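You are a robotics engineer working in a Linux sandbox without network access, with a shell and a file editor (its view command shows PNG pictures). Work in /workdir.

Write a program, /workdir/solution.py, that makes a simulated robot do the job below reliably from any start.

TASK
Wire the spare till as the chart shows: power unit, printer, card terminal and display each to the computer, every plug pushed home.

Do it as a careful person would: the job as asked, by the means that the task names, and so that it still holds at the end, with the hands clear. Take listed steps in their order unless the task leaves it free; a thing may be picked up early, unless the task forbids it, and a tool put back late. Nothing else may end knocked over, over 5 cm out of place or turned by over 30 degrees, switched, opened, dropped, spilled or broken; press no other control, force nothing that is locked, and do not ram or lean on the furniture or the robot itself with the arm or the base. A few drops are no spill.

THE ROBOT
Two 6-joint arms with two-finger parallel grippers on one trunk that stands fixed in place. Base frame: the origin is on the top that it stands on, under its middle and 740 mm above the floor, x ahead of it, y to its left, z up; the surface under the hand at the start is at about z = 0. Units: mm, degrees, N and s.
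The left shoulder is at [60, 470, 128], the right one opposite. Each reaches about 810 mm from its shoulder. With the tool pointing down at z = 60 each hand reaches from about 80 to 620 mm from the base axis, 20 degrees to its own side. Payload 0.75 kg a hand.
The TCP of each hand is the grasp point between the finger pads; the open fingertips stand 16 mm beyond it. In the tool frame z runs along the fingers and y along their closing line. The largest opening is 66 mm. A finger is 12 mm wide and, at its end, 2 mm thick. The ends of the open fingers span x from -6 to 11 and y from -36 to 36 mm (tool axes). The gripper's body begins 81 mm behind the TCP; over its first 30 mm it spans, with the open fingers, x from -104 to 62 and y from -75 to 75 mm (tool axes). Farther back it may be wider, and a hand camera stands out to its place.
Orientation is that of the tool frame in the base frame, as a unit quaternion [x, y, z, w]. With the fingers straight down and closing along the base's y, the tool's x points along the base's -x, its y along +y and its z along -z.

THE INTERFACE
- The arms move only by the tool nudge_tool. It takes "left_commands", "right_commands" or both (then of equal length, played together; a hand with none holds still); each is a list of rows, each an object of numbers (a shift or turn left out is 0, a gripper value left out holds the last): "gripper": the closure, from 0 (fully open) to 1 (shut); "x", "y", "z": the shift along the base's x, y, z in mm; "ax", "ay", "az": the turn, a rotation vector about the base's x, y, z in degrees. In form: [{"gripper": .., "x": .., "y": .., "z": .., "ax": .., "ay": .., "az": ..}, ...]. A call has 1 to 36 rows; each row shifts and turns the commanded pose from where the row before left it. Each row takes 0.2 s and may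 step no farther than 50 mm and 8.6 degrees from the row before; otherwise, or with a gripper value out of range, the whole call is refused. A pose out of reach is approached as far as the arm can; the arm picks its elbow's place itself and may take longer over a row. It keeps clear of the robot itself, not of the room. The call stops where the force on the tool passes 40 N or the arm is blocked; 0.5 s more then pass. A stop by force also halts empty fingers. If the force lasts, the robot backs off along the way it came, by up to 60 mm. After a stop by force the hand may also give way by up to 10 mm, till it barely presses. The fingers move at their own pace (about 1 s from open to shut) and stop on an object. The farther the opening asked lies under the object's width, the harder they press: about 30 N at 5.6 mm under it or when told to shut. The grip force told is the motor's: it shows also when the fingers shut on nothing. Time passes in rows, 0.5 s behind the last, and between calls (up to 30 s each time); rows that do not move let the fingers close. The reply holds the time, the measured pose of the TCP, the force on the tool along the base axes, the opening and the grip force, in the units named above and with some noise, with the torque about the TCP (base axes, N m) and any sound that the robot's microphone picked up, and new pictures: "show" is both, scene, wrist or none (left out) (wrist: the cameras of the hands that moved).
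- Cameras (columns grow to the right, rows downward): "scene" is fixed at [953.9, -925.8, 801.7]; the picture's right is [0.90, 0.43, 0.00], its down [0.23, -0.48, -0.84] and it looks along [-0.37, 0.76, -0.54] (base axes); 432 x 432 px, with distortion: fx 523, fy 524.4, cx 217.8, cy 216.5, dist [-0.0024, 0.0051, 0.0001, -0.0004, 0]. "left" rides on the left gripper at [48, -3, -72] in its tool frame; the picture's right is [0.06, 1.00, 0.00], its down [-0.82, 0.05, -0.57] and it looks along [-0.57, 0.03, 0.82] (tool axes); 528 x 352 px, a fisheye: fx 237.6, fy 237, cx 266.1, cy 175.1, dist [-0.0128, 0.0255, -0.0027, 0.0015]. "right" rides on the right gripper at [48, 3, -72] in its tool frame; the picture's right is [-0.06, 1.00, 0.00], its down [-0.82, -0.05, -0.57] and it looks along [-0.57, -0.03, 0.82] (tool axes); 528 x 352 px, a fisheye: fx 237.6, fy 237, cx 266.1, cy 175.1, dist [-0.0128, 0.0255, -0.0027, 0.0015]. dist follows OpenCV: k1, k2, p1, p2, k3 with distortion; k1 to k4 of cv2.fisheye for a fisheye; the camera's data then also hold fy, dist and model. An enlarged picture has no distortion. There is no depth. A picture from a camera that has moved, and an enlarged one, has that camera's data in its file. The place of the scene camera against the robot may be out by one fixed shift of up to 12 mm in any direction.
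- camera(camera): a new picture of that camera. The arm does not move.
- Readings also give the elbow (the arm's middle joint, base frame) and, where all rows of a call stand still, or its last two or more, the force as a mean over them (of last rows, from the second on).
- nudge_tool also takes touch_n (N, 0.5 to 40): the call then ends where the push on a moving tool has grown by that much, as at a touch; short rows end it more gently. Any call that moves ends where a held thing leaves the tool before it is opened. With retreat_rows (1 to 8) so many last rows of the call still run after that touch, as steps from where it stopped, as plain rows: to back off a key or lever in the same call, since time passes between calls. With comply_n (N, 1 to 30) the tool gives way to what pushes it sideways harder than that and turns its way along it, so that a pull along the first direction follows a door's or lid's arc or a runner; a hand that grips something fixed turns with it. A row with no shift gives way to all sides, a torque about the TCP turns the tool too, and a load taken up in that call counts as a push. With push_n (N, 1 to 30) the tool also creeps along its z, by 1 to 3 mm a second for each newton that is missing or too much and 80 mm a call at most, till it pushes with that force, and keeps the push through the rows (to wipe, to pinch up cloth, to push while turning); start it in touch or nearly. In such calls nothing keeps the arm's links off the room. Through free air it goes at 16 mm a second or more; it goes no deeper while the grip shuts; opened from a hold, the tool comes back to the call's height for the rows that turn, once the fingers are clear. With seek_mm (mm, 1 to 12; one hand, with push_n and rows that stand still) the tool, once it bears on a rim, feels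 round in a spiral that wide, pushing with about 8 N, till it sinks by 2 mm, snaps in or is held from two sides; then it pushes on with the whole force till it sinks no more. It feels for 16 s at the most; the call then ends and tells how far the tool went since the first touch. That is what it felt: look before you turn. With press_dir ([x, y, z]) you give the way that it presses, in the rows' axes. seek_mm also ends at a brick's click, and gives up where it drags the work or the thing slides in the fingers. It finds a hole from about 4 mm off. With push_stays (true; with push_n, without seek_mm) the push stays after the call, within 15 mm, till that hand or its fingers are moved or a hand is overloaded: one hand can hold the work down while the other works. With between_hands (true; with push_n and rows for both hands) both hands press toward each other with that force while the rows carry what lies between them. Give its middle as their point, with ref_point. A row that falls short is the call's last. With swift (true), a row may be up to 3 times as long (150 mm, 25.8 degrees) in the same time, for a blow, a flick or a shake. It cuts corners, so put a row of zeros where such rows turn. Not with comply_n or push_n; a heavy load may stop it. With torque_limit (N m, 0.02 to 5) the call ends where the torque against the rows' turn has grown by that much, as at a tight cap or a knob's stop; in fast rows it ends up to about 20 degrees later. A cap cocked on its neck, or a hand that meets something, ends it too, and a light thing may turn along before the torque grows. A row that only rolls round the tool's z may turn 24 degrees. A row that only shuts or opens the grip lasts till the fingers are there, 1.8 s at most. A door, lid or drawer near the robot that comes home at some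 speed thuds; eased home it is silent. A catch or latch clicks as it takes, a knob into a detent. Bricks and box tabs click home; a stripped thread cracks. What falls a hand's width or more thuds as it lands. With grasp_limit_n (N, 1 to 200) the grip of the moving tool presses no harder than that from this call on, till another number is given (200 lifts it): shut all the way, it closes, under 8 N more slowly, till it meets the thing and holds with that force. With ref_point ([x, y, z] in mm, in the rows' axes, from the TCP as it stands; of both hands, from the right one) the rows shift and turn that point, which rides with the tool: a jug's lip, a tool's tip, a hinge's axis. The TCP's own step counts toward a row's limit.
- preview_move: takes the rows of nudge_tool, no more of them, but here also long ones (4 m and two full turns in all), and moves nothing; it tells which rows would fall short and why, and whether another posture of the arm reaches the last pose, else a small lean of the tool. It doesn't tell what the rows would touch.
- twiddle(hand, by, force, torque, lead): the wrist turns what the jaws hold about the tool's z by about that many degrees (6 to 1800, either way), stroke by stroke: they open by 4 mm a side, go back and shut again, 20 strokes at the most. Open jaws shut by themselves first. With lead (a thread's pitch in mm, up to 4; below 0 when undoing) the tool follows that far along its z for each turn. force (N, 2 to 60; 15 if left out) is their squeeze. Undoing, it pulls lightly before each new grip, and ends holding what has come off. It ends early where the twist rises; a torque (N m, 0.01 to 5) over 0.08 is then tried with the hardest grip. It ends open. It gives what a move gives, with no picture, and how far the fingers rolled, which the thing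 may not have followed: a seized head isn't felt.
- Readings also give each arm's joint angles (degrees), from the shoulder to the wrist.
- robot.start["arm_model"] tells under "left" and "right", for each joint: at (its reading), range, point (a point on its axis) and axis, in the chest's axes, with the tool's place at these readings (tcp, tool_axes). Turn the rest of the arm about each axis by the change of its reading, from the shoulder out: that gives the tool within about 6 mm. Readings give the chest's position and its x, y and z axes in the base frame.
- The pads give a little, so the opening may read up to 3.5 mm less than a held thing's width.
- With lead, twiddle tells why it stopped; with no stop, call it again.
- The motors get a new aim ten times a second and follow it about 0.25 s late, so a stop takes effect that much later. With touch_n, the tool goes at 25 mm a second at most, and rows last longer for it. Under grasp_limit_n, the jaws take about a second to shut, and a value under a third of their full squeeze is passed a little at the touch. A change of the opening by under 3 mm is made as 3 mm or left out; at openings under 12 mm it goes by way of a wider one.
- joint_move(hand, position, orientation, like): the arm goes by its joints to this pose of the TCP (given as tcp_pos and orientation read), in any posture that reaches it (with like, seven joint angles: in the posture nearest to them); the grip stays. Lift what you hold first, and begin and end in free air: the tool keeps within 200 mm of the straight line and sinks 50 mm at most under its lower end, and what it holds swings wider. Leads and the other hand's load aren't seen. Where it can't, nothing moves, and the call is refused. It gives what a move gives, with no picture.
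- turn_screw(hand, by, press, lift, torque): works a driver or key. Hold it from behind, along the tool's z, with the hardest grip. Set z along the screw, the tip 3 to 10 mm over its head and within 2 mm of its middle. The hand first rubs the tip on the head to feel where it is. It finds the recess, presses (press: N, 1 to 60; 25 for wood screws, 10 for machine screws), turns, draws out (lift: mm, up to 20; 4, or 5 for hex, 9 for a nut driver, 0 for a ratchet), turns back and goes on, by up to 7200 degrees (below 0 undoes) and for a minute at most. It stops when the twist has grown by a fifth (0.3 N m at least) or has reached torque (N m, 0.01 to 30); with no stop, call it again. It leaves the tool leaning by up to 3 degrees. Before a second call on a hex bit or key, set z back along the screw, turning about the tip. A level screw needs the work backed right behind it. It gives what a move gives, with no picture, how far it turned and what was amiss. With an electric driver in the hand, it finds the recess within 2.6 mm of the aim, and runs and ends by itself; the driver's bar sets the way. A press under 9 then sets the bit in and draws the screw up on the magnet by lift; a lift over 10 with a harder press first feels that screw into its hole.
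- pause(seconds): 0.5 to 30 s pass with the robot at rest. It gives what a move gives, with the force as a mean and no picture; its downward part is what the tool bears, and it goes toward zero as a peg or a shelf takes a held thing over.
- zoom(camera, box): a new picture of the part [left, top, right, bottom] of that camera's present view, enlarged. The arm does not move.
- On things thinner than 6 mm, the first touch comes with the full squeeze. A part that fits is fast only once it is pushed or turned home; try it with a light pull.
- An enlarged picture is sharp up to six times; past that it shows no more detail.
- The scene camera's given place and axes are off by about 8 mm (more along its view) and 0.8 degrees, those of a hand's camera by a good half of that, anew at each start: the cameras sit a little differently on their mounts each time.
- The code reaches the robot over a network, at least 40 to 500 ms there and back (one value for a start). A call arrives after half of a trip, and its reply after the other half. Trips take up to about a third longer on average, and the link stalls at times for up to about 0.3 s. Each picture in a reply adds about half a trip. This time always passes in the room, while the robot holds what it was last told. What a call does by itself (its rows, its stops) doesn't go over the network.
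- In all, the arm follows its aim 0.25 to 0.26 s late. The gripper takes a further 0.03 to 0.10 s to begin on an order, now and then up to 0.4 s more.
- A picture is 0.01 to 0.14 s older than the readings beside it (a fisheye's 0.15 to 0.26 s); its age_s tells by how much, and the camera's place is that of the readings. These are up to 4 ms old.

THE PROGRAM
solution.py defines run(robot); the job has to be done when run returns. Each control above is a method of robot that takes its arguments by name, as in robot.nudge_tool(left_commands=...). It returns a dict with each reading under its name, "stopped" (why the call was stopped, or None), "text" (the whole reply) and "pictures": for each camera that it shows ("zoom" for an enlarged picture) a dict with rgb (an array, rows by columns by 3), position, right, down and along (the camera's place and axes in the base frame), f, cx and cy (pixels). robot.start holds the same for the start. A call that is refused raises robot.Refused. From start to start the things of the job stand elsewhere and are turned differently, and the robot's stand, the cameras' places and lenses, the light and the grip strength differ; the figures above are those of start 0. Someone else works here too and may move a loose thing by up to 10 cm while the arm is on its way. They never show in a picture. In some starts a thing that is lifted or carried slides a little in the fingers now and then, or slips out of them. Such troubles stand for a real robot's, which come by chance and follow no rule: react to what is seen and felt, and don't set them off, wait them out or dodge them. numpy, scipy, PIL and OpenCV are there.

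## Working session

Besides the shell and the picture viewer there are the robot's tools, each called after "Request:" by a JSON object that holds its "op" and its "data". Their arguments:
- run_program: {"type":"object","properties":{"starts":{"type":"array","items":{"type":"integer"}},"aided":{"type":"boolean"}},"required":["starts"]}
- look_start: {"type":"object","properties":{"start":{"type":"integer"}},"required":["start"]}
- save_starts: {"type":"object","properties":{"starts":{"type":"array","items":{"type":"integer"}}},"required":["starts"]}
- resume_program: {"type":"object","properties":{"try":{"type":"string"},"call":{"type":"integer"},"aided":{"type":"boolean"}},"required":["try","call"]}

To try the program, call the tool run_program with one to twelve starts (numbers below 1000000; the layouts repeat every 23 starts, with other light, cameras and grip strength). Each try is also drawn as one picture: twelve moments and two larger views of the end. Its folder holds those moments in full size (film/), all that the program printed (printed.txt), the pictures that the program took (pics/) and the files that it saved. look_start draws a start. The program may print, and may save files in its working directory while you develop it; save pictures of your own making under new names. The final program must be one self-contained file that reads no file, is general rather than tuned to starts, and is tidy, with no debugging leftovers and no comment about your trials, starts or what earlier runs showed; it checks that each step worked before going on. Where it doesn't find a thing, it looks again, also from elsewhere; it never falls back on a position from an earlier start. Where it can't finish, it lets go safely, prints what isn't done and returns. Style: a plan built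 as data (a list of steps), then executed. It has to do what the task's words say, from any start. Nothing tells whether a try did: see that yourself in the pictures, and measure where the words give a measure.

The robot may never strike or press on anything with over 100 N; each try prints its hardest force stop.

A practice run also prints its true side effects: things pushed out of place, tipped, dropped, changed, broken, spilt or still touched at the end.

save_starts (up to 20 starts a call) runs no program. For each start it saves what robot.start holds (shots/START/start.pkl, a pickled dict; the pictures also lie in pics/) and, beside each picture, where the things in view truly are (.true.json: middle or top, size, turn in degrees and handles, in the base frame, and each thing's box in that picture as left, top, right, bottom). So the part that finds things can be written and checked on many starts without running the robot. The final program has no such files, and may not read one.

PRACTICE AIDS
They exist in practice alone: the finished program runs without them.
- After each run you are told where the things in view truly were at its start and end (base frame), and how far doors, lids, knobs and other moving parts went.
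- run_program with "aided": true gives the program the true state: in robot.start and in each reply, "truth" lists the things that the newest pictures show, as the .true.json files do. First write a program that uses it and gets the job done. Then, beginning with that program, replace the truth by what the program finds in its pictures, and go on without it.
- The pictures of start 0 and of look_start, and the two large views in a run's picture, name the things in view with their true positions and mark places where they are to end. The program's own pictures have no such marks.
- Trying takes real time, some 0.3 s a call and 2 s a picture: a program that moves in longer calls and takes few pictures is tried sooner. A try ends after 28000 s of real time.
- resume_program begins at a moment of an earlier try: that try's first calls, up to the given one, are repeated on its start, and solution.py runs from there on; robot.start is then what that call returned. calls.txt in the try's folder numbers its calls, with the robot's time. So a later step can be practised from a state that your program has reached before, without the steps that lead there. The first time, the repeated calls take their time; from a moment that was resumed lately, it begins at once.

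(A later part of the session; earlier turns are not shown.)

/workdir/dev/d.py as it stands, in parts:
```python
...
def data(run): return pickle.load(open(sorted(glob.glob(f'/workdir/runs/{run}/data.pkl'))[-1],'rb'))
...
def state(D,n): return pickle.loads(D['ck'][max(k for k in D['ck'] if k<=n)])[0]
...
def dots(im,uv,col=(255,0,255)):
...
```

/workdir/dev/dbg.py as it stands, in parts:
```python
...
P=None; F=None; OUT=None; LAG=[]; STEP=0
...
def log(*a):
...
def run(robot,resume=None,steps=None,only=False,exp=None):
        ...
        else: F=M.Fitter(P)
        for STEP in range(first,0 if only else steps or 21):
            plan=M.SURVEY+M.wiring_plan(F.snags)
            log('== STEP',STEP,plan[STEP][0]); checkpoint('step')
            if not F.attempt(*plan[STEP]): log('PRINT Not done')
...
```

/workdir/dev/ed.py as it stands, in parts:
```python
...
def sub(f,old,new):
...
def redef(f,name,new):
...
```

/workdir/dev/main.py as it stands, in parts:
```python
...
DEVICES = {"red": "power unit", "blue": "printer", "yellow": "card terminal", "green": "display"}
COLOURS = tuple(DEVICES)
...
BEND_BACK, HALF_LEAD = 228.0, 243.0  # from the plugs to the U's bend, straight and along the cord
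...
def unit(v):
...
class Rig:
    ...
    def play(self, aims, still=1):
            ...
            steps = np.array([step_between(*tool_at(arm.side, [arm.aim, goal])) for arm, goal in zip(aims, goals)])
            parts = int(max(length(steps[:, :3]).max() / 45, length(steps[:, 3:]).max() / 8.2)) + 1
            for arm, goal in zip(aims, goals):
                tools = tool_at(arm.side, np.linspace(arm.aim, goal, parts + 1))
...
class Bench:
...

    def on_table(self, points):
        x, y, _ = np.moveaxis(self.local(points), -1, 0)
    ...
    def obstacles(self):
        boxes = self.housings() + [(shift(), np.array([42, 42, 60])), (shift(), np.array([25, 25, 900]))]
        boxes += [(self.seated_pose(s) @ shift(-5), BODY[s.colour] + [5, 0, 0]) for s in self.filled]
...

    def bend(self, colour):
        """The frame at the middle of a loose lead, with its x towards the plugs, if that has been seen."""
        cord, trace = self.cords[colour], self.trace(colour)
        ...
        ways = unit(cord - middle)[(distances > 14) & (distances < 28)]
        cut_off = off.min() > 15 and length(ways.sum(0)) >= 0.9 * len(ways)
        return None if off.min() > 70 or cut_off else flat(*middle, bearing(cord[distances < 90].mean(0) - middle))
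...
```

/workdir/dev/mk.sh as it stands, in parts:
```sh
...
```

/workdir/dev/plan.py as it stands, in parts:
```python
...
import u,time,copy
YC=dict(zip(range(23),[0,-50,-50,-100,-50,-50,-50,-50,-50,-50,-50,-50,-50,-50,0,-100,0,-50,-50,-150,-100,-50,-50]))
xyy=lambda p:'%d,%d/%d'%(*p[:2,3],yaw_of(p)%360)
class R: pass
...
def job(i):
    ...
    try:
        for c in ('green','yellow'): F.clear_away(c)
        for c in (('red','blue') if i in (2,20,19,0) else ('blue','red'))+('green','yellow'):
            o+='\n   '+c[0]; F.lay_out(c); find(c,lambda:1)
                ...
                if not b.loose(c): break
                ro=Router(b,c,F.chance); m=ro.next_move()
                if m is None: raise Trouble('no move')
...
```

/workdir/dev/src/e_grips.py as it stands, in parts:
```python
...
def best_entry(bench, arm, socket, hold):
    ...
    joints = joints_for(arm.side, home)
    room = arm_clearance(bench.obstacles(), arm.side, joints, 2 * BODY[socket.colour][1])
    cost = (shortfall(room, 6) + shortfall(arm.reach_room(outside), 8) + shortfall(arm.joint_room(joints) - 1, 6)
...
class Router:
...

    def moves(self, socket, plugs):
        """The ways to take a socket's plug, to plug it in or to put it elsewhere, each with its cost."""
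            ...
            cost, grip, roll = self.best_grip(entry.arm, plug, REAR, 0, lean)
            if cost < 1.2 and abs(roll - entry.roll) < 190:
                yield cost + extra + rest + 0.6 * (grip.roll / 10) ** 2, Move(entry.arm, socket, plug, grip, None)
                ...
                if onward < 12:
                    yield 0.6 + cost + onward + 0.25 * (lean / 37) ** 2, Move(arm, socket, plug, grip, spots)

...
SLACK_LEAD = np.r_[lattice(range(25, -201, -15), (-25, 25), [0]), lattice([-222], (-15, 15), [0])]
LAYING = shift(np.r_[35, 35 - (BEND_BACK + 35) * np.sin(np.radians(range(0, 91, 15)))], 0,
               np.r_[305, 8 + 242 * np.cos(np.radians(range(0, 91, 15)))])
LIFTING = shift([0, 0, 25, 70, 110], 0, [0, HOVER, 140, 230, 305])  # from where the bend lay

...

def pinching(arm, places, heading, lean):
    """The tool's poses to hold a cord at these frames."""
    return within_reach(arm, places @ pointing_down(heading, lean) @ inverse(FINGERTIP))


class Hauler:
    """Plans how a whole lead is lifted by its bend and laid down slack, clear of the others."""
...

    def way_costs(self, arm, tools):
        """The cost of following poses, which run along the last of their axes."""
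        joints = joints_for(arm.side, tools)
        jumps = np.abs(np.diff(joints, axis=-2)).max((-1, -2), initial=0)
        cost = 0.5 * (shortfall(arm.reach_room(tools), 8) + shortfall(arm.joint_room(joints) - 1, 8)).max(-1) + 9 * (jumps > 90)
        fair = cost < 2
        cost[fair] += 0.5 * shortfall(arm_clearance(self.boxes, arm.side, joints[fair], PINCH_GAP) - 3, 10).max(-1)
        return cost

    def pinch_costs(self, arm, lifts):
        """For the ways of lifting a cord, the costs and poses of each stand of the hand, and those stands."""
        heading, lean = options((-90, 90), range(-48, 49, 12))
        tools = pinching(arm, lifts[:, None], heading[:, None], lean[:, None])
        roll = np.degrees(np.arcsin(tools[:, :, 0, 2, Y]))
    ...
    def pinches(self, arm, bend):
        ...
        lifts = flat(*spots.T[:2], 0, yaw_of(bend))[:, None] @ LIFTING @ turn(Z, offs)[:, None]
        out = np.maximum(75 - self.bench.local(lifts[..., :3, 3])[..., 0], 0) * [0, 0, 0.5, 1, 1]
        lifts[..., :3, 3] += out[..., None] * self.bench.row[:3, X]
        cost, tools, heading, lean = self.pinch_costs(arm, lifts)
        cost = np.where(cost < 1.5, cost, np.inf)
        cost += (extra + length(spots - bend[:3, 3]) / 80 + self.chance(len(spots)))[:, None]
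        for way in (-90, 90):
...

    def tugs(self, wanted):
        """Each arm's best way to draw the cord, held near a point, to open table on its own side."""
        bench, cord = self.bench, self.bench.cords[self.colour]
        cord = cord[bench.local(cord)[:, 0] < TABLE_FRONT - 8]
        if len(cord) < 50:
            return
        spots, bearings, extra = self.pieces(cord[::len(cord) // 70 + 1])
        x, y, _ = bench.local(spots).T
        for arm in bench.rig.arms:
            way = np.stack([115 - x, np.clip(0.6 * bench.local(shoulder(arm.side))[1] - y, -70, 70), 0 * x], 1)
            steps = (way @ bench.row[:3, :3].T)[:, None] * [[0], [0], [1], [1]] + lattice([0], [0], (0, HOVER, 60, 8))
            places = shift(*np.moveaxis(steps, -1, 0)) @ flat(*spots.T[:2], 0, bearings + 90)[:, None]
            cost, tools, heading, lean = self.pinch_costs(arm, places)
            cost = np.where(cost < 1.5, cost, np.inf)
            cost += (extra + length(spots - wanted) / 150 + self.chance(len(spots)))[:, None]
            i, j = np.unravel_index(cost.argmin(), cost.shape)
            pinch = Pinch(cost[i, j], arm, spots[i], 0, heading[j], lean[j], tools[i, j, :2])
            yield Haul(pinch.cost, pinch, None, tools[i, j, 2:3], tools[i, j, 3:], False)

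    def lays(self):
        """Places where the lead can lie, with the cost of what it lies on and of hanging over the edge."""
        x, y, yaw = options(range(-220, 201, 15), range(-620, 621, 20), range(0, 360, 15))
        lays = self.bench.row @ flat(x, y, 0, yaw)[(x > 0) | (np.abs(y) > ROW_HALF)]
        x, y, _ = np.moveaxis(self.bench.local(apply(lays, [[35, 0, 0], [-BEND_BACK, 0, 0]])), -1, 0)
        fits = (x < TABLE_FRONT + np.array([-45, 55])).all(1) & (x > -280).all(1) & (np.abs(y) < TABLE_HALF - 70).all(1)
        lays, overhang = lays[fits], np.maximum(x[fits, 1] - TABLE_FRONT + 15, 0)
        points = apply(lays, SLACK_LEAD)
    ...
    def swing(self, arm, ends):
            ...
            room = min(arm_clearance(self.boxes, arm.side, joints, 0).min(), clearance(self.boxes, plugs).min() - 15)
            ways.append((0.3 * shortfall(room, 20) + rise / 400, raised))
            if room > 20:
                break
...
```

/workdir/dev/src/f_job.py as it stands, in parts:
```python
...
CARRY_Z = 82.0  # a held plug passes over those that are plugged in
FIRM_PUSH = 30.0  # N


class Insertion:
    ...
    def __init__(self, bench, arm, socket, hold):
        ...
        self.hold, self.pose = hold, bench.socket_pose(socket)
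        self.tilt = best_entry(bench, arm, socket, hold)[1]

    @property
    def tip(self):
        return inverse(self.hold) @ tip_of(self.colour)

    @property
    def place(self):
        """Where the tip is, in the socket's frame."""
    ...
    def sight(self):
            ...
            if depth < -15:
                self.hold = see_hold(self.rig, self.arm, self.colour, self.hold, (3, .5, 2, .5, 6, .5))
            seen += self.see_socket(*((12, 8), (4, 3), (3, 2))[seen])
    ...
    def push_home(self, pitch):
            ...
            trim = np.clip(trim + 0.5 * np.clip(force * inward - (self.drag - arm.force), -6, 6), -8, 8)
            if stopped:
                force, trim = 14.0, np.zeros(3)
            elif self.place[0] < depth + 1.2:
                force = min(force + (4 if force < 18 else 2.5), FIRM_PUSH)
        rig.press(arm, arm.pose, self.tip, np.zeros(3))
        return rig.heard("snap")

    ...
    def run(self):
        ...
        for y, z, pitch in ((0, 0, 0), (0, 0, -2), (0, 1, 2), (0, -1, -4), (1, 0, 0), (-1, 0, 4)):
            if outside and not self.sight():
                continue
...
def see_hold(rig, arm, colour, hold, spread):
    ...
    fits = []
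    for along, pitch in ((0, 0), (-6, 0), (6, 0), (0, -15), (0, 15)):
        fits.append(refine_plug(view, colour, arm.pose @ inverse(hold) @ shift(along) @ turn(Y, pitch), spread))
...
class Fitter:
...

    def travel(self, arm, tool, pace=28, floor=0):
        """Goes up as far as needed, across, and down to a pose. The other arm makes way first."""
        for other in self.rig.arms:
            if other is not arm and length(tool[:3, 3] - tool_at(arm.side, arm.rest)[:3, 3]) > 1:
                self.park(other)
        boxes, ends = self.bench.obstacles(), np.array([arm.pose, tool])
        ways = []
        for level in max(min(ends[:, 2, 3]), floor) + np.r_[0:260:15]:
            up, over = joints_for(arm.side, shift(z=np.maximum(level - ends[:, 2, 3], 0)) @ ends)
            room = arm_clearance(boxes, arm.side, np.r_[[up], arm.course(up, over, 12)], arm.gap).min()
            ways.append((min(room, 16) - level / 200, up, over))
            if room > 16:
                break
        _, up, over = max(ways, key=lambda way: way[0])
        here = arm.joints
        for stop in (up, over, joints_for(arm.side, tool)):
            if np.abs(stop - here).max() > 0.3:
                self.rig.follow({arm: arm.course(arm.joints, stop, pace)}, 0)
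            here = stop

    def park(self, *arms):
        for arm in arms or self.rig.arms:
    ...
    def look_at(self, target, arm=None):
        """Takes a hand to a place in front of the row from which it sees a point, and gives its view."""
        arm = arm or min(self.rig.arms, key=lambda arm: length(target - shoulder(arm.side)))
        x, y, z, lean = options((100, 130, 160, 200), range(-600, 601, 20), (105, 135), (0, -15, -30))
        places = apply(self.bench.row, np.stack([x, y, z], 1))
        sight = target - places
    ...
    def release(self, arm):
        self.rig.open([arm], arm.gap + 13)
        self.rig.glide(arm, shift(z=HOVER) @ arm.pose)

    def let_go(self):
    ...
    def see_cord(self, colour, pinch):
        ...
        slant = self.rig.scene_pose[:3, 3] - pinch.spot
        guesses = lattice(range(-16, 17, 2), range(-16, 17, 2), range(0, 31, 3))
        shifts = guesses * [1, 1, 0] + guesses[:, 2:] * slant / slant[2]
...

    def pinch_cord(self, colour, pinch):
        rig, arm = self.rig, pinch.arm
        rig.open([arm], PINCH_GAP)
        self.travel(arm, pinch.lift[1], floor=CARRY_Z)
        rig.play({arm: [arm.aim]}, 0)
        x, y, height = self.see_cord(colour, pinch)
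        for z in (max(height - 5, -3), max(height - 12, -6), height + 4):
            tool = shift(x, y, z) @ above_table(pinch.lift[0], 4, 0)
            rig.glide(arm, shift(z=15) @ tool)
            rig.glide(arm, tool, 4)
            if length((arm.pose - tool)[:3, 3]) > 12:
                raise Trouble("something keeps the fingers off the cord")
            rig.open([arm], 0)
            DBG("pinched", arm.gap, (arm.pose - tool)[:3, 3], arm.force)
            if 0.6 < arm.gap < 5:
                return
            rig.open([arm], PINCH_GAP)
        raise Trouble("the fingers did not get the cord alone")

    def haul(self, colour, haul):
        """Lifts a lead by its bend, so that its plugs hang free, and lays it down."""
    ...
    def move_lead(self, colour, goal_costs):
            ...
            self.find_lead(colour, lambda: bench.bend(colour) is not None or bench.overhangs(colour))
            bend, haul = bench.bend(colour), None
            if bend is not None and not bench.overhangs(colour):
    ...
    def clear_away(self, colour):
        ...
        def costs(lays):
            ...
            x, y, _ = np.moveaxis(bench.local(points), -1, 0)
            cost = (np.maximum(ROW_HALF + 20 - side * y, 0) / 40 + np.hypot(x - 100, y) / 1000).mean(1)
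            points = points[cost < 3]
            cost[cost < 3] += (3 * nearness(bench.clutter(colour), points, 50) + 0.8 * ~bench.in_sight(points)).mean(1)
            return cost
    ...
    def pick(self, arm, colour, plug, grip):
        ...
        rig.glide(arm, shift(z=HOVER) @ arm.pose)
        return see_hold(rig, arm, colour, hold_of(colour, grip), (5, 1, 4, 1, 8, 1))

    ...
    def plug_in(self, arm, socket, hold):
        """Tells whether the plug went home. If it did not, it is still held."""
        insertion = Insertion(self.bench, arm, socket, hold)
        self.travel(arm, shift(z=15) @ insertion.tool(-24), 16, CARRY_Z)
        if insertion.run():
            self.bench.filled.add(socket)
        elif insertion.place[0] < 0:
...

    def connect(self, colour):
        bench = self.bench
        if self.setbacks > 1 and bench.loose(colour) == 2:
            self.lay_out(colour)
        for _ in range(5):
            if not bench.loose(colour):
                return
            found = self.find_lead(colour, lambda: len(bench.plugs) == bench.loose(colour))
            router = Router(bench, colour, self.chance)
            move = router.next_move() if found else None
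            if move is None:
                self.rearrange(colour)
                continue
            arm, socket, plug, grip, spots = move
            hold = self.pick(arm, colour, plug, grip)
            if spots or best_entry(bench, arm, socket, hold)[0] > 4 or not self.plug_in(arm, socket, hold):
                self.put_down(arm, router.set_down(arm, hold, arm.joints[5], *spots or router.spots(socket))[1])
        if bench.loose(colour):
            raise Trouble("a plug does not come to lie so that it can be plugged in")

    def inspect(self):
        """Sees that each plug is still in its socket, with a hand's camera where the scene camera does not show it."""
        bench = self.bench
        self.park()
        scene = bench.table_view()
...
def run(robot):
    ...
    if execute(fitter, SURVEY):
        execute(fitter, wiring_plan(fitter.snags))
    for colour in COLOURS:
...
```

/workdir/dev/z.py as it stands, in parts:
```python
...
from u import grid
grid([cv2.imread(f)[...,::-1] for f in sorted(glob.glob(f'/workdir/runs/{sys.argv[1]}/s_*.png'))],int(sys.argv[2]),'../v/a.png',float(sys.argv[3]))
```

View /workdir/v/a.png

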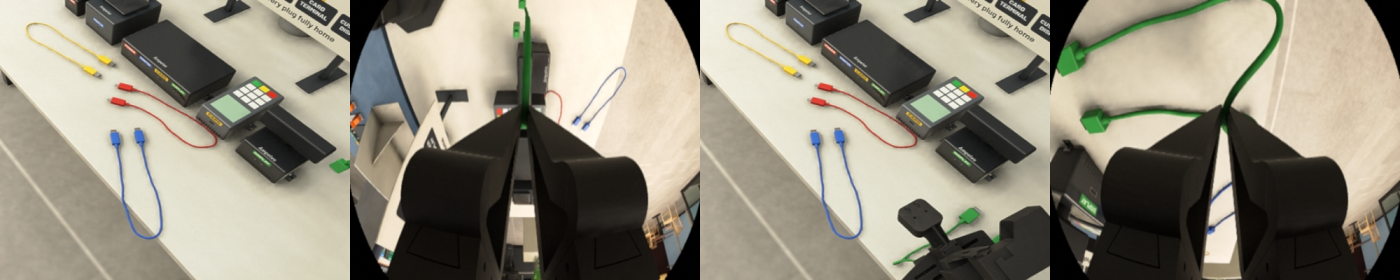

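```bash
cd /workdir/dev; cat > x2.py <<'E'
arm=F.rig.arms[1]; rig=F.rig
for a in rig.arms: rig.fix_aim(a)
rig.follow({a: np.linspace(a.joints, a.rest, 17)[1:] for a in rig.arms})
def pv(tag,T):
    here=tool_at(arm.side,arm.aim)
    r=P.preview_move(right_commands=[dict(zip(("x","y","z","ax","ay","az"),step_between(here,T).tolist()))])
    log('PV',tag,joints_for(arm.side,T).round(),r['text'].replace('\n',' ')[:400])
for h in (0,90,170):
    rig.follow({arm:np.linspace(arm.joints,[-20,-12,95,0,95,h],20)[1:]}); rig.fix_aim(arm)
    for tilt in (0,15,30):
        for r in (120,140,160,180,200):
            pv(f'A h{h} t{tilt} r{r}',shift(60,-470,0)@turn(Z,-20)@shift(r)@turn(Y,tilt)@pointing_down(-h)@inverse(FINGERTIP))
    for r in (80,120,160): pv(f'B h{h} r{r}',shift(60,-470,305)@turn(Z,-20)@shift(r)@pointing_down(-h)@inverse(FINGERTIP))
for h in (0,90,160):
    rig.follow({arm:np.linspace(arm.joints,[97,-12,95,0,95,h],30)[1:]}); rig.fix_aim(arm)
    for z in (0,150):
        for r in (60,80,100,120,140,160):
            pv(f'M h{h} z{z} r{r}',turn(Z,97)@shift(-r,0,z)@pointing_down(-h)@inverse(FINGERTIP))
rig.follow({arm:np.linspace(arm.joints,[85,-12,95,0,95,0],30)[1:]}); rig.fix_aim(arm)
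for w in (82,84,86,88,90): pv(f'W {w}',shift(60,-470,0)@turn(Z,w)@shift(680)@turn(Y,-35)@pointing_down(0)@inverse(FINGERTIP))
E
./mk.sh "only=True,exp='x2.py'"
```

```text
(no output)
```

Request:
{"op": "run_program", "data": {"starts": [9], "aided": true}}

```text
start 9: the program ran to its end; ended at 66 s after 113 calls; force stops 0; side effects: none; picture: runs/033_start9/film.png
truly, at the start (base frame, mm): red lead middle [115.0, -237.0, 3.0]; red plug middle [91.0, -107.0, 6.0], turned 0.0 degrees; red plug middle [139.0, -107.0, 6.0], turned 0.0 degrees; blue lead middle [29.0, -233.0, 3.0]; blue plug middle [5.0, -104.0, 6.0], turned 0.0 degrees; blue plug middle [53.0, -104.0, 6.0], turned 0.0 degrees; yellow lead middle [146.0, 227.0, 3.0]; yellow plug middle [105.0, 108.0, 6.0], turned 157.0 degrees; yellow plug middle [150.0, 89.0, 6.0], turned 157.0 degrees; green lead middle [-17.0, 244.0, 3.0]; green plug middle [-31.0, 113.0, 6.0], turned -175.0 degrees; green plug middle [17.0, 117.0, 6.0], turned -175.0 degrees; wiring chart middle [472.0, 43.0, 210.0], turned -88.0 degrees
truly, at the end (base frame, mm): red lead middle [115.0, -237.0, 3.0]; red plug middle [91.0, -107.0, 6.0], turned 0.0 degrees; red plug middle [139.0, -107.0, 6.0], turned 0.0 degrees; blue lead middle [29.0, -233.0, 3.0]; blue plug middle [5.0, -104.0, 6.0], turned 0.0 degrees; blue plug middle [53.0, -104.0, 6.0], turned 0.0 degrees; yellow lead middle [146.0, 227.0, 3.0]; yellow plug middle [105.0, 108.0, 6.0], turned 157.0 degrees; yellow plug middle [150.0, 89.0, 6.0], turned 157.0 degrees; green lead middle [-17.0, 244.0, 3.0]; green plug middle [-31.0, 113.0, 6.0], turned -175.0 degrees; green plug middle [17.0, 117.0, 6.0], turned -175.0 degrees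; wiring chart middle [472.0, 43.0, 210.0], turned -88.0 degrees
```

```bash
cd /workdir/runs/033_start9; grep -c PV log.txt; grep PV log.txt | sed -n '1p;5p;55p'; grep -v PV log.txt | cut -c1-300
```

```text
95
6 t12 PV A h0 t0 r120 [-20. -30. 162. 0. 48. -0.] right hand would fall short: row 1 (row 1: the arm would meet the robot's body; short by 24.0 mm and 0.0 degrees; no clear posture reaches the last pose from here; it does with the tool turned by [-13.0, 27.0, 0.0] degrees about the base axes)
10 t12 PV A h0 t0 r200 [-20. -12. 148. -0. 43. 0.] every row is in reach
67 t40 PV M h0 z0 r60 [ 97. 22. 102. -0. 56. 0.] right hand would fall short: row 1 (row 1: the arm would meet the robot's body; short by 110.0 mm and 1.0 degrees; no clear posture reaches the last pose from here; it does with the tool turned by [18.0, 24.0, 0.0] degrees about the base axes)
113 t66 END real 47 cpu 0 filled 0
```

```bash
cd /workdir/runs/033_start9; python - <<'E'
import re
last=None
for l in open('log.txt'):
    m=re.search(r'PV (.*?) r?(\d+) \[(.*?)\] (.*)',l)
    if not m: continue
    if m[1]!=last: print('\n'+m[1],end=': '); last=m[1]
    s=re.search(r'short by ([\d.]+)',m[4]); j=m[3].replace('.','').split()
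    print(m[2],'('+' '.join(j[i] for i in (1,2,4))+')' if m[1][0] in 'AB' else '', 'ok' if not s else '-%d'%float(s[1]),end='; ')
E
```

```text
A h0 t0: 120 (-30 162 48) -24; 140 (-25 159 46) ok; 160 (-20 156 44) ok; 180 (-16 152 44) ok; 200 (-12 148 43) ok; 
A h0 t15: 120 (-15 154 56) ok; 140 (-11 150 56) ok; 160 (-7 146 56) ok; 180 (-4 142 57) ok; 200 (-1 138 57) ok; 
A h0 t30: 120 (-1 145 66) ok; 140 (2 141 67) ok; 160 (5 137 68) ok; 180 (8 133 69) ok; 200 (11 128 71) ok; 
B h0: 80 (-47 108 119) ok; 120 (-40 106 115) ok; 160 (-33 102 111) ok; 
A h90 t0: 120 (-31 163 48) -75; 140 (-26 160 46) -56; 160 (-21 156 44) -31; 180 (-16 153 44) ok; 200 (-12 149 43) ok; 
A h90 t15: 120 (-16 154 56) -65; 140 (-12 150 56) -37; 160 (-8 147 56) ok; 180 (-5 143 57) ok; 200 (-1 139 58) ok; 
A h90 t30: 120 (-2 146 66) -52; 140 (1 142 67) -15; 160 (4 137 68) ok; 180 (7 133 70) ok; 200 (10 129 71) ok; 
B h90: 80 (-48 108 119) ok; 120 (-41 106 115) ok; 160 (-34 102 112) ok; 
A h170 t0: 120 (-32 163 49) -39; 140 (-26 160 46) -17; 160 (-21 157 45) -5; 180 (-17 153 44) ok; 200 (-13 150 43) ok; 
A h170 t15: 120 (-16 155 57) ok; 140 (-12 151 57) ok; 160 (-9 147 57) ok; 180 (-5 143 57) ok; 200 (-2 139 58) ok; 
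A h170 t30: 120 (-2 146 66) ok; 140 (1 142 67) ok; 160 (4 138 68) ok; 180 (7 134 70) ok; 200 (9 130 71) ok; 
B h170: 80 (-48 109 120) ok; 120 (-42 106 115) ok; 160 (-35 103 112) ok; 
M h0 z0: 60  -110; 80  -93; 100  -72; 120  -40; 140  ok; 160  ok; 
M h0 z150: 60  ok; 80  ok; 100  ok; 120  ok; 140  ok; 160  ok; 
M h90 z0: 60  -71; 80  -37; 100  -10; 120  ok; 140  ok; 160  ok; 
M h90 z150: 60  -8; 80  ok; 100  ok; 120  ok; 140  ok; 160  ok; 
M h160 z0: 60  -34; 80  ok; 100  ok; 120  ok; 140  ok; 160  ok; 
M h160 z150: 60  ok; 80  ok; 100  ok; 120  ok; 140  ok; 160  ok; 
W: 82  ok; 84  ok; 86  ok; 88  ok; 90  ok; 
```

```bash
cd /workdir/dev; cp -r src src_v3; python - <<'E'
from ed import *
# self-collision near the arm's own base, trunk
redef('a_base','arm_clearance','''
def base_clearance(side, tool):
    """Room that the gripper has left at its own arm's base, by which of its sides faces it."""
    outward = (tool[..., :3, 3] - shoulder(side)) * [1, 1, 0]
    x, y = (np.sum(unit(outward) * tool[..., :3, axis], -1) for axis in (X, Y))
    return length(outward) - 134 - 28 * np.maximum(x, 0) - 42 * np.abs(y) + np.maximum(tool[..., 2, 3] - 80, 0)


def arm_clearance(boxes, side, joints, gap):
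    """Room between an arm and the boxes. The links and the table get some more than the gripper."""
    upper, fore, tool = links(side, joints)
    body = apply(tool, GRIPPER_HULL)
    hand = np.concatenate([body, apply(tool, finger_rings(gap).reshape(-1, 3))], -2)
    arm = np.concatenate([apply(upper, LINK_HULL), apply(fore, LINK_HULL)], -2)
    return np.min([clearance(boxes, hand), clearance(boxes, arm) - 4, body[..., 2].min(-1) - 15,
                   base_clearance(side, tool)], 0)
''')
sub('d_bench','(shift(), np.array([42, 42, 60]))','(shift(), np.array([42, 42, 170]))')
# rig
sub('c_rig','''        if stopped:
            raise Trouble(stopped)
        for arm, (_, way) in planned.items():
''','''        if stopped:
            raise Trouble(stopped)
        for arm, (_, way) in planned.items():
            if np.abs(arm.reading - arm.aim).max() > 12:
                raise Trouble("the arm is kept off its course")
''')
sub('c_rig','''            parts = int(max(length(steps[:, :3]).max() / 45, length(steps[:, 3:]).max() / 8.2)) + 1
''','''            turned = np.abs(goals - [arm.aim for arm in aims]).max()
            parts = int(max(length(steps[:, :3]).max() / 45, length(steps[:, 3:]).max() / 8.2, turned / 3 - 4)) + 1
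''')
redef('c_rig','open','''
    def sink(self, arm, depth):
        """Lets a tool that is on its way down go on by that much, or until it rests lightly on something."""
        for _ in range(round(depth / 4)):
            before = arm.pose
            step = joints_for(arm.side, shift(z=-4) @ before) - joints_for(arm.side, before)
            self.play({arm: [arm.aim + step]})
            if (before - arm.pose)[2, 3] < 1.6:
                self.play({arm: [arm.aim - step]}, 0)
                return

    def open(self, arms, gap):
        closure = float(np.clip(1 - gap / FULL_GAP, 0, 1))
        if self.call("nudge_tool", **{arm.side + "_commands": [{"gripper": closure}] for arm in arms})["stopped"]:
            for arm in arms:
                arm.set_aim(arm.reading, 8)
''')
# hauling
sub('e_grips','''LAYING = shift(np.r_[35, 35 - (BEND_BACK + 35) * np.sin(np.radians(range(0, 91, 15)))], 0,
               np.r_[305, 8 + 242 * np.cos(np.radians(range(0, 91, 15)))])
''','''LAYING = shift([38, 38, -20, -90, -148, -194, -220, -BEND_BACK], 0, [305, 250, 218, 180, 138, 90, 45, 8])
''')
redef('e_grips','pinching','''
def pinching(arm, places, heading, lean):
    """The tool's poses to hold a cord at these frames. It leans less once it is well off the table."""
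    lean = lean * np.interp(places[..., 2, 3], (60, 250), (1, 0.25))
    return within_reach(arm, places @ pointing_down(heading, lean) @ inverse(FINGERTIP))
''')
redef('e_grips','way_costs','''
    def way_costs(self, arm, tools):
        """The cost of following poses, which run along the last of their axes."""
        joints = joints_for(arm.side, tools)
        steps = np.diff(joints, axis=-2)
        cost = 0.5 * (shortfall(arm.reach_room(tools), 8) + shortfall(arm.joint_room(joints) - 1, 8)
                      + shortfall(np.minimum(85 - np.abs(joints[..., 3]), joints[..., 4] - 25), 15)).max(-1)
        cost += 9 * (np.abs(steps).max((-1, -2), initial=0) > 90)
        fair = cost < 2
        passed = np.concatenate([joints, *(joints[..., 1:, :] - share * steps for share in (0.33, 0.67))], -2)[fair]
        cost[fair] += 0.5 * shortfall(arm_clearance(self.boxes, arm.side, passed, PINCH_GAP) - 3, 12).max(-1)
        return cost
''')
sub('e_grips','''        out = np.maximum(75 - self.bench.local(lifts[..., :3, 3])[..., 0], 0) * [0, 0, 0.5, 1, 1]
        lifts[..., :3, 3] += out[..., None] * self.bench.row[:3, X]
''','''        points, aloft = lifts[..., :3, 3], np.array([[0], [0], [0.5], [1], [1]])
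        outward = (points - shoulder(arm.side)) * [1, 1, 0]
        points -= aloft * np.maximum(length(outward) - 670, 0)[..., None] * unit(outward)
        if self.bench.local(bend[:3, 3])[0] > 0:
            points += aloft * np.maximum(75 - self.bench.local(points)[..., :1], 0) * self.bench.row[:3, X]
''')
redef('e_grips','tugs','''
    def tugs(self, wanted):
        """Each arm's best way to draw the cord, held near a point, to open table on its own side."""
        bench, cord = self.bench, self.bench.cords[self.colour]
        cord = cord[bench.local(cord)[:, 0] < TABLE_FRONT - 8]
        for plug in bench.plugs:
            cord = cord[length(cord - plug[:3, 3]) > 45]
        if len(cord) < 50:
            return
        spots, bearings, extra = self.pieces(cord[::len(cord) // 70 + 1])
        inward = np.maximum(115 - bench.local(wanted)[0], 90 - bench.local(spots)[:, :1])
        for arm in bench.rig.arms:
            along = np.clip(bench.local(shoulder(arm.side) / 2)[1] - bench.local(wanted)[1], -70, 70)
            steps = shift(inward * [0, 0, 0.5, 1, 1], along * np.array([0, 0, 0, 1, 1]), [0, HOVER, 60, 60, 8])
            places = bench.row @ steps @ inverse(bench.row) @ flat(*spots.T[:2], 0, bearings + 90)[:, None]
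            cost, tools, heading, lean = self.pinch_costs(arm, places)
            cost = np.where(cost < 1.5, cost, np.inf)
            cost += (extra + length(spots - wanted) / 150 + self.chance(len(spots)))[:, None]
            i, j = np.unravel_index(cost.argmin(), cost.shape)
            pinch = Pinch(cost[i, j], arm, spots[i], 0, heading[j], lean[j], tools[i, j, :2])
            yield Haul(pinch.cost, pinch, None, tools[i, j, 2:4], tools[i, j, 4:], False)
''')
sub('e_grips','''        fits = (x < TABLE_FRONT + np.array([-45, 55])).all(1) & (x > -280).all(1) & (np.abs(y) < TABLE_HALF - 70).all(1)
''','''        margins = np.minimum(TABLE_FRONT - x, TABLE_HALF - 25 - np.abs(y))
        fits = (margins > [55, -55]).all(1) & (x > -280).all(1)
''')
sub('e_grips','np.maximum(x[fits, 1] - TABLE_FRONT + 15, 0)','np.maximum(15 - margins[fits, 1], 0)')
sub('e_grips','''            ways.append((0.3 * shortfall(room, 20) + rise / 400, raised))
''','''            ways.append((0.3 * (shortfall(room, 20) + shortfall(arm.joint_room(joints).min(), 8)) + rise / 400, raised))
''')
# escalation
sub('e_grips','def moves(self, socket, plugs):','def moves(self, socket, plugs, detour):')
sub('e_grips','if cost < 1.2 and abs(roll','if cost < 0.6 + detour and abs(roll')
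sub('e_grips','yield 0.6 + cost + onward','yield detour + cost + onward')
redef('e_grips','next_move','''
    def next_move(self, detour):
        """The best move, given the cost of one that does not plug in."""
        plugs = self.loose_plugs()
        moves = [move for socket in plugs for move in self.moves(socket, plugs, detour)]
        return min(moves, key=lambda move: move[0])[1] if moves else None
''')
redef('f_job','connect','''
    def connect(self, colour):
        """Plugs a lead in. The more often its plugs have been shifted in vain, the more awkward a grip will do."""
        bench, detour = self.bench, 0.6
        if self.setbacks > 1 and bench.loose(colour):
            self.rearrange(colour)
        while bench.loose(colour):
            if detour > 2.5:
                raise Trouble("a plug does not come to lie so that it can be plugged in")
            found = self.find_lead(colour, lambda: len(bench.plugs) == bench.loose(colour))
            router = Router(bench, colour, self.chance)
            move = router.next_move(detour) if found else None
            detour += 0.45
            if move is None:
                self.rearrange(colour)
                continue
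            arm, socket, plug, grip, spots = move
            hold = self.pick(arm, colour, plug, grip)
            if not spots and self.plug_in(arm, socket, hold):
                detour = 0.6
            else:
                hold = hold if spots else see_hold(self.rig, arm, colour, hold, LOOSE_HOLD)
                self.put_down(arm, router.set_down(arm, hold, arm.joints[5], *spots or router.spots(socket))[1])
''')
sub('f_job','hold_of(colour, grip), (5, 1, 4, 1, 8, 1))','hold_of(colour, grip), LOOSE_HOLD)')
sub('f_job','self.hold, (3, .5, 2, .5, 6, .5))','self.hold, KNOWN_HOLD)')
sub('f_job','FIRM_PUSH = 30.0  # N\n','FIRM_PUSH = 30.0  # N\nLOOSE_HOLD, KNOWN_HOLD = (5, 1, 4, 1, 8, 1), (3, .5, 2, .5, 6, .5)  # how far a plug may sit off in the fingers\n')
sub('f_job','((0, 0), (-6, 0), (6, 0), (0, -15), (0, 15))','((0, 0), (-6, 0), (6, 0), (0, -15), (0, 15), (0, -35), (0, 35))')
sub('f_job','''        self.tilt = best_entry(bench, arm, socket, hold)[1]
''','''        self.tilt = best_entry(bench, arm, socket, hold)[1]

    @property
    def feasible(self):
        return best_entry(self.bench, self.arm, self.socket, self.hold)[0] < 4
''')
sub('f_job','''                self.hold = see_hold(self.rig, self.arm, self.colour, self.hold, KNOWN_HOLD)
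''','''                self.hold = see_hold(self.rig, self.arm, self.colour, self.hold, KNOWN_HOLD)
                if not self.feasible:
                    return False
''')
sub('f_job','if outside and not self.sight():','if outside and not (self.feasible and self.sight()):')
sub('f_job','''        insertion = Insertion(self.bench, arm, socket, hold)
''','''        insertion = Insertion(self.bench, arm, socket, hold)
        if not insertion.feasible:
            return False
''')
sub('f_job','''        rig.glide(arm, shift(z=HOVER) @ arm.pose)
        return see_hold(''','''        if bench.clutter(colour).query((seen @ tip_of(colour))[:2, 3])[0] < 12:
            rig.glide(arm, shift(*-20 * seen[:2, X], 6) @ arm.pose)  # out from under another cord
        rig.glide(arm, shift(z=HOVER) @ arm.pose)
        return see_hold(''')
redef('f_job','pinch_cord','''
    def pinch_cord(self, colour, pinch):
        rig, arm = self.rig, pinch.arm
        rig.open([arm], PINCH_GAP)
        self.travel(arm, pinch.lift[1], floor=CARRY_Z)
        rig.play({arm: [arm.aim]}, 0)
        x, y, height = self.see_cord(colour, pinch)
        on_table, level = shift(x, y) @ above_table(pinch.lift[0], 4, 0), height - 7
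        for _ in range(3):
            for above, pace in ((22, 10), (13, 5), (7, 5)):
                rig.glide(arm, shift(z=max(level, 0) + above) @ on_table, pace)
            rig.sink(arm, (arm.pose - on_table)[2, 3] - (level if level > 2 else -14))
            rig.open([arm], 0)
            DBG("pinched", arm.gap, (arm.pose - on_table)[:3, 3], arm.force)
            if 0.6 < arm.gap < 5:
                return
            level = height + 3 if arm.gap >= 5 else level - 9
            rig.open([arm], PINCH_GAP)
        raise Trouble("the fingers did not get the cord alone")
''')
sub('f_job','range(0, 31, 3))','range(0, 43, 3))')
redef('f_job','travel','''
    def travel(self, arm, tool, pace=28, floor=0):
        """Goes up as far as needed, across or round a corner, and down to a pose. The other arm makes way first."""
        for other in self.rig.arms:
            if other is not arm and length(tool[:3, 3] - tool_at(arm.side, arm.rest)[:3, 3]) > 1:
                self.park(other)
        boxes, ends = self.bench.obstacles(), np.array([arm.pose, tool])
        ways = []
        for corner, level in product((0, 1, 2), max(min(ends[:, 2, 3]), floor) + np.r_[0:260:15]):
            up, over = joints_for(arm.side, shift(z=np.maximum(level - ends[:, 2, 3], 0)) @ ends)
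            via = (up, np.r_[over[0], up[1:]], np.r_[up[0], over[1:]])[corner]
            room = arm_clearance(boxes, arm.side, np.r_[arm.course(up, via, 12), arm.course(via, over, 12)], arm.gap).min()
            ways.append((min(room, 16) - level / 200 - 6 * (corner > 0), [up, via, over]))
            if room > 16:
                break
        here = arm.joints
        for stop in max(ways, key=lambda way: way[0])[1] + [joints_for(arm.side, tool)]:
            if np.abs(stop - here).max() > 0.3:
                self.rig.follow({arm: arm.course(arm.joints, stop, pace)}, 0)
            here = stop
''')
redef('f_job','let_go','''
    def lay_down(self, arm):
        """Lowers a held plug to the table, or lays a hanging lead along the open table."""
        bench = self.bench
        if arm.gap > 8:
            self.rig.glide(arm, above_table(shift(z=-400) @ arm.pose, arm.gap + 12, 10), 8)
        elif arm.gap > 0.4 and arm.pose[2, 3] > CARRY_Z:
            middle, home = bench.local([shoulder(arm.side) / 10, shoulder(arm.side)])[:, 1]
            points = apply(bench.row @ flat(85, middle, 0, -90 * np.sign(home)), LAYING[:, :3, 3])
            tools = pinching(arm, shift(*points.T), bearing(points - shoulder(arm.side)) - arm.joints[5], 0)
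            self.travel(arm, tools[0], 20)
            self.rig.glide(arm, tools, 14)

    def let_go(self):
        """After a setback: lays down whatever a hand holds, and takes the hands away."""
        for arm, _ in product(sorted(self.rig.arms, key=lambda arm: -arm.squeeze), range(3)):
            try:
                if arm.squeeze > 5:
                    self.lay_down(arm)
                if arm.squeeze > 5 or arm.pose[2, 3] < HOVER:
                    self.release(arm)
                self.park(arm)
            except (Trouble, self.rig.robot.Refused):
                self.rig.open([arm], arm.gap + 13)
''')
sub('f_job','''            cost = (np.maximum(ROW_HALF + 20 - side * y, 0) / 40 + np.hypot(x - 100, y) / 1000).mean(1)
''','''            short = ROW_HALF + np.interp(x, (20, 80), (70, 0)) - side * y
            cost = (np.maximum(short, 0) / 40 + np.hypot(2 * (x - 110), y) / 1000).mean(1)
            cost += 0.3 * (1 + side * lays[:, :3, X] @ bench.row[:3, Y])  # best with the plugs towards the middle
''')
sub('f_job','0.8 * ~bench.in_sight(points)','0.3 * ~bench.in_sight(points)')
redef('f_job','wiring_plan','''
def wiring_plan(snags, cramped):
    """Leads that would later be handed over a plugged one are cleared away first, the freer of two before the other."""
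    near, far = (sorted(pair, key=snags.get) for pair in (("blue", "red"), ("green", "yellow")))
    cleared, near = (far + near[:1], near[::-1]) if cramped else (far, near)
    plan = [Step(f"clear the {colour} lead away", Fitter.clear_away, (colour,), 4) for colour in cleared]
    for colour in near + ["yellow", "green"]:
        plan += [Step(f"lay the {colour} lead before its sockets", Fitter.lay_out, (colour,), 4),
                 Step(f"connect the {DEVICES[colour]}", Fitter.connect, (colour,), 5)]
    plan += [Step("inspect the plugs", Fitter.inspect, (), 2)]
    plan += [Step(f"finish connecting the {DEVICES[colour]}", Fitter.connect, (colour,), 3) for colour in COLOURS]
    return plan + [Step("put the chart back", Fitter.put_chart_back, (), 4), Step("clear the hands", Fitter.park, (), 2)]
''')
sub('f_job','wiring_plan(fitter.snags))','wiring_plan(fitter.snags, fitter.bench.cramped))')
sub('d_bench','''    def on_table(self''','''    @property
    def cramped(self):
        """Whether the printer's lead, once plugged in, crosses the strip of table that both arms reach."""
        return self.local([0, 0, 0])[1] - self.along[Socket("blue", "computer")] < 45

    def on_table(self''')
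s=open('dbg.py').read()
s=s.replace('steps or 21','steps or 22').replace("plan=M.SURVEY+M.wiring_plan(F.snags)\n","plan=M.SURVEY+M.wiring_plan(F.snags,STEP>3 and F.bench.cramped)\n            if STEP>=len(plan): break\n"); open('dbg.py','w').write(s)
s=open('plan.py').read()
s=s.replace('-150,-100,-50,-50]','-150,-100,50,-50]').replace("for c in ('green','yellow'): F.clear_away(c)","near=('red','blue') if i in (2,20,19,0) else ('blue','red')\n        for c in ('green','yellow')+near[:int(b.cramped)]: F.clear_away(c)").replace("(('red','blue') if i in (2,20,19,0) else ('blue','red'))+('green','yellow')","(near[::-1] if b.cramped else near)+('yellow','green')"); open('plan.py','w').write(s)
E
./mk.sh; OMP_NUM_THREADS=1 timeout 570 python plan.py 9 21 19 8
```

```text
9: L0.2/2.0>125,170/89 R0.5/1.6>244,-510/59 TROUBLE the lead is out of sight or out of reachmultiprocessing.pool.RemoteTraceback: 
"""
Traceback (most recent call last):
  File "/workdir/dev/plan.py", line 33, in job
    ro=Router(b,c,F.chance); m=ro.next_move()
                               ~~~~~~~~~~~~^^
TypeError: Router.next_move() missing 1 required positional argument: 'detour'
"""

The above exception was the direct cause of the following exception:

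Traceback (most recent call last):
  File "/workdir/dev/plan.py", line 46, in <module>
    for o in mp.Pool(2).imap(job,map(int,sys.argv[1:])): print(o)
             ~~~~~~~~~~~~~~~^^^^^^^^^^^^^^^^^^^^^^^^^^^
TypeError: Router.next_move() missing 1 required positional argument: 'detour'
```

```bash
cd /workdir/dev; sed -i 's/ro.next_move()/ro.next_move(0.6)/' plan.py; cat > t3.py <<'E'
"""t3.py run:call:colour:skill  - replan a haul from a checkpoint"""
from d import *
import time
xyy=lambda p:'%d,%d/%d'%(*p[:2,3],yaw_of(p)%360)
class Stop(Exception): pass
for a in sys.argv[1:]:
    run,n,c,skill=a.split(':'); F=state(data(run.replace('_','_start')),int(n)); F.setbacks=0; t=time.time()
    def haul(c,h):
        print(a,h.pinch.arm.side,'%.1f %.1f'%(h.pinch.cost,h.cost),h.pinch.spot[:2].round(),np.round(h.pinch[3:6]),'TUG '+xyy(h.laying[-1]) if h.lay is None else xyy(h.lay),h.final,'z',h.swing[-1,2,3].round(),'%.0fs'%(time.time()-t)); raise Stop
    F.find_lead=lambda c,f:f(); F.haul=haul
    try: getattr(F,skill)(c)
    except Stop: pass
    except Trouble as e: print(a,e)
E
python t3.py 030_9:76:green:clear_away 030_9:160:yellow:clear_away 030_9:191:yellow:clear_away 030_9:218:blue:clear_away 030_3:169:green:clear_away 030_3:119:yellow:clear_away 030_13:115:green:clear_away 030_21:629:green:lay_out 030_13:929:yellow:lay_out 030_13:193:blue:lay_out
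```

```text
030_9:76:green:clear_away left 0.2 2.0 [-33. 338.] [ 40. -90.   0.] 112,231/89 False z 321.0 5s
030_9:160:yellow:clear_away left 0.6 2.2 [163. 318.] [-35. -90.  12.] 112,211/89 False z 321.0 5s
030_9:191:yellow:clear_away right 0.4 1.6 [107. -12.] [-37. -90.  12.] 244,-509/59 True z 361.0 9s
030_9:218:blue:clear_away right 0.3 2.0 [  12. -320.] [-45.  90.  12.] 95,-228/269 False z 321.0 4s
030_3:169:green:clear_away left 0.2 1.2 [568. -25.] [-10.  90. -24.] 612,318/270 True z 320.0 8s
030_3:119:yellow:clear_away left 0.1 0.8 [558. -25.] [ -5.  90. -12.] 538,297/270 True z 321.0 8s
030_13:115:green:clear_away left 0.2 0.8 [536.   4.] [ -2.  90. -12.] 546,320/284 True z 321.0 7s
030_21:629:green:lay_out left 0.7 0.7 [384. 497.] [ 0. 90. 24.] TUG 604,423/172 False z 75.0 3s
030_13:929:yellow:lay_out left 0.4 3.5 [284. 333.] [72. 90. 12.] 506,71/225 True z 357.0 9s
030_13:193:blue:lay_out left 0.2 0.2 [657. 251.] [  0.  90. -12.] TUG 514,225/206 False z 76.0 4s
```

```bash
cd /workdir/dev; cat > cs.py <<'E'
"""cs.py run:call:colour ... - draw known cords"""
from d import *
ims=[]
for a in sys.argv[1:]:
    run,n,c=a.split(':'); b=state(data(run.replace('_','_start')),int(n)).bench; im=np.full((400,400,3),255,np.uint8); m=(b.cords[c].min(0)+b.cords[c].max(0))/2
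    px=lambda P:(np.reshape(P,(-1,3))-m)[:,[1,0]]+200
    for T,h in b.obstacles(): cv2.polylines(im,[px(apply(T,np.array([[1,1,0],[1,-1,0],[-1,-1,0],[-1,1,0]])*h)).astype(np.int32)],True,(0,0,0))
    for k,col in zip(COLOURS,((255,0,0),(0,0,255),(200,180,0),(0,150,0))): dots(im,px(b.cords[k]),col)
    for T in b.plugs+[b.bend(c)]:
        if T is not None: cv2.arrowedLine(im,*map(tuple,px(apply(T,[[0,0,0],[40,0,0]])).astype(int)),(255,0,255),2)
    ims.append(im)
grid(ims,4,'../v/a.png',.8)
E
python cs.py 030_21:629:green 030_13:929:yellow 030_8:481:green 030_9:191:yellow
```

```text
(no output)
```

View /workdir/v/a.png

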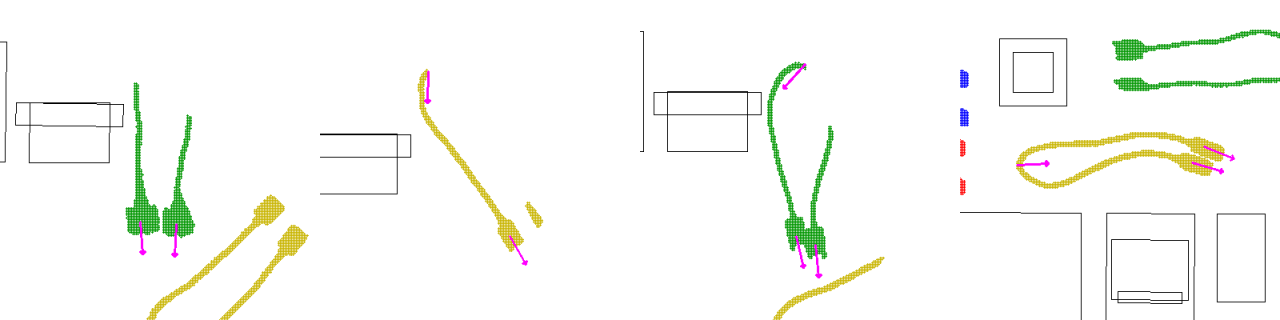

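```bash
cd /workdir/dev; python - <<'E'
from ed import *
sub('d_bench','''    def bend(self, colour):
        """The frame at the middle of a loose lead, with its x towards the plugs, if that has been seen."""''','''    def bend(self, colour, slack=0):
        """The frame at a loose lead's middle, with its x towards the plugs. With slack, one side may be unseen."""''')
sub('d_bench','cut_off = off.min() > 15 and','cut_off = off.min() >= slack and')
sub('f_job','bend, haul = bench.bend(colour), None','bend, haul = bench.bend(colour, 15), None')
sub('f_job','''options((100, 130, 160, 200), range(-600, 601, 20), (105, 135), (0, -15, -30))
''','''options(range(-200 if beyond_row else 100, 201, 33), range(-660, 661, 20), (105, 135), (0, -15, -30))
''')
sub('f_job','''        x, y, z, lean = options(range(-200''','''        beyond_row = abs(self.bench.local(target)[1]) > ROW_HALF
        x, y, z, lean = options(range(-200''')
sub('f_job','Takes a hand to a place in front of the row from which','Takes a hand to a place from which')
sub('e_grips','''        inward = np.maximum(115 - bench.local(wanted)[0], 90 - bench.local(spots)[:, :1])
''','''        x = bench.local(spots)[:, :1]
        inward = np.clip(x + 115 - bench.local(wanted)[0], 90, 140) - x
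''')
sub('e_grips','cost += (extra + length(spots - bend[:3, 3]) / 80 +','cost += (extra + length(spots - bend[:3, 3]) / 80 + (offs / 100) ** 2 +')
E
./mk.sh; cat t1.py | head -30; OMP_NUM_THREADS=1 timeout 570 python plan.py 21 19 8 16
```

```text
from d import *
for run in ('026_start1','022_start2','025_start3','025_start6','026_start8','026_start13','026_start17','026_start18','026_start20','025_start0','022_start16','022_start7','026_start9','025_start19'):
    D=data(run); N=[n for n,d in D['views'].items() if d['name']=='scene' and cv2.imdecode(d['hidden'],0).mean()<.8 and n<95]; v=view(D['views'][N[-1]])
    b=state(D,N[-1]).bench
    o=run[9:]; b.laid={}
    for c in COLOURS:
        b.forget_leads(); b.note_leads(v,c,np.inf); B=b.bend(c); o+=f' | {c[0]} s{b.snag(v,c)} {"OVER" if b.overhangs(c) else ""} '+('None' if B is None else '%d,%d'%(*B[:2,3],))
    print(o,{a[0]+'<'+c[0]:n for a,c in permutations(COLOURS,2) if (n:=len(find_crossings(v,a,c)))})
21: R0.1/1.6>550,-190/285 L0.1/0.7>520,490/255 R0.1/1.7>490,-230/270 L0.2/1.0>415,490/255 TUG L0.3/0.3>468,16/250 L0.4/2.0>535,190/90 R0.1/0.6>535,-350/90
   r L0.1/1.5>490,210/90 R0.1/0.8>505,-210/135 r(0 0 0 0)powe r(0 -2 0 0)comp
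   b R0.1/3.3>505,-110/119 r(0 12 -5 9)487,50/180 l(0 8 0 0)comp r(0 -6 0 0)prin
   y L0.1/0.6>505,190/225 l(0 0 0 0)card l(0 0 0 0)comp
   g L0.1/0.7>520,290/240 l(0 0 0 0)disp l(0 0 0 0)comp
19: R0.1/2.0>505,-210/255 L0.1/0.6>535,250/270 R0.5/2.4>505,-230/255 L0.2/0.9>430,290/285
   r L0.1/1.5>490,210/90 R0.1/0.8>505,-410/135 r(0 0 0 0)powe r(0 0 0 0)comp
   b L0.1/1.7>475,190/90 R0.1/1.0>505,-310/150 r(0 -6 0 0)prin r(0 0 0 0)comp
   y L0.1/3.4>490,210/90 R0.3/2.8>490,-50/135 r(0 -8 0 0)comp l(180 -25 5 0)520,90/156 l(0 6 0 9)card
   g L0.1/3.2>490,110/225 l(0 -10 0 0)disp l(0 12 0 -9)487,-54/180 r(0 6 0 0)comp
8: R0.1/1.7>550,-190/285 L0.1/0.8>550,350/300 R0.1/1.8>490,-210/270 L0.1/1.2>415,390/315
   b L0.0/1.6>490,210/90 R0.1/0.8>505,-170/135 r(0 -10 0 0)prin r(0 0 0 0)comp
   r L0.1/1.7>490,230/90 R0.2/0.9>520,-310/119 r(0 0 0 0)powe r(0 0 0 0)comp
   y L0.1/2.9>505,70/225 l(0 0 0 0)card l(0 12 10 -9)487,-50/180 r(0 8 0 0)comp
   g L0.1/0.8>505,210/225 l(0 0 0 0)disp l(0 6 0 0)comp
16: R0.1/1.4>545,-200/300 L0.2/0.7>455,420/270 R0.1/1.4>425,-240/270 L0.1/0.8>560,460/255 L0.1/1.4>425,220/90 R0.1/0.7>515,-400/75
   r L0.1/1.4>440,200/90 R0.1/0.8>455,-240/135 r(0 0 0 0)powe r(0 0 0 0)comp
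   b R0.1/0.7>455,-160/119 r(0 0 0 0)comp r(0 -6 0 0)prin
   y L0.1/0.5>455,120/240 l(0 0 0 0)comp l(0 0 0 0)card
   g L0.1/0.7>470,240/240 l(0 0 0 0)disp l(0 0 0 0)comp
264.53333592414856
```

```bash
cd /workdir/dev; sed -i "s/^            s.n+=1$/            s.n+=1\n            if s.n>1350: raise SystemError('cap')/" dbg.py; ./mk.sh; cp -r src src_v4
```

```text
(no output)
```

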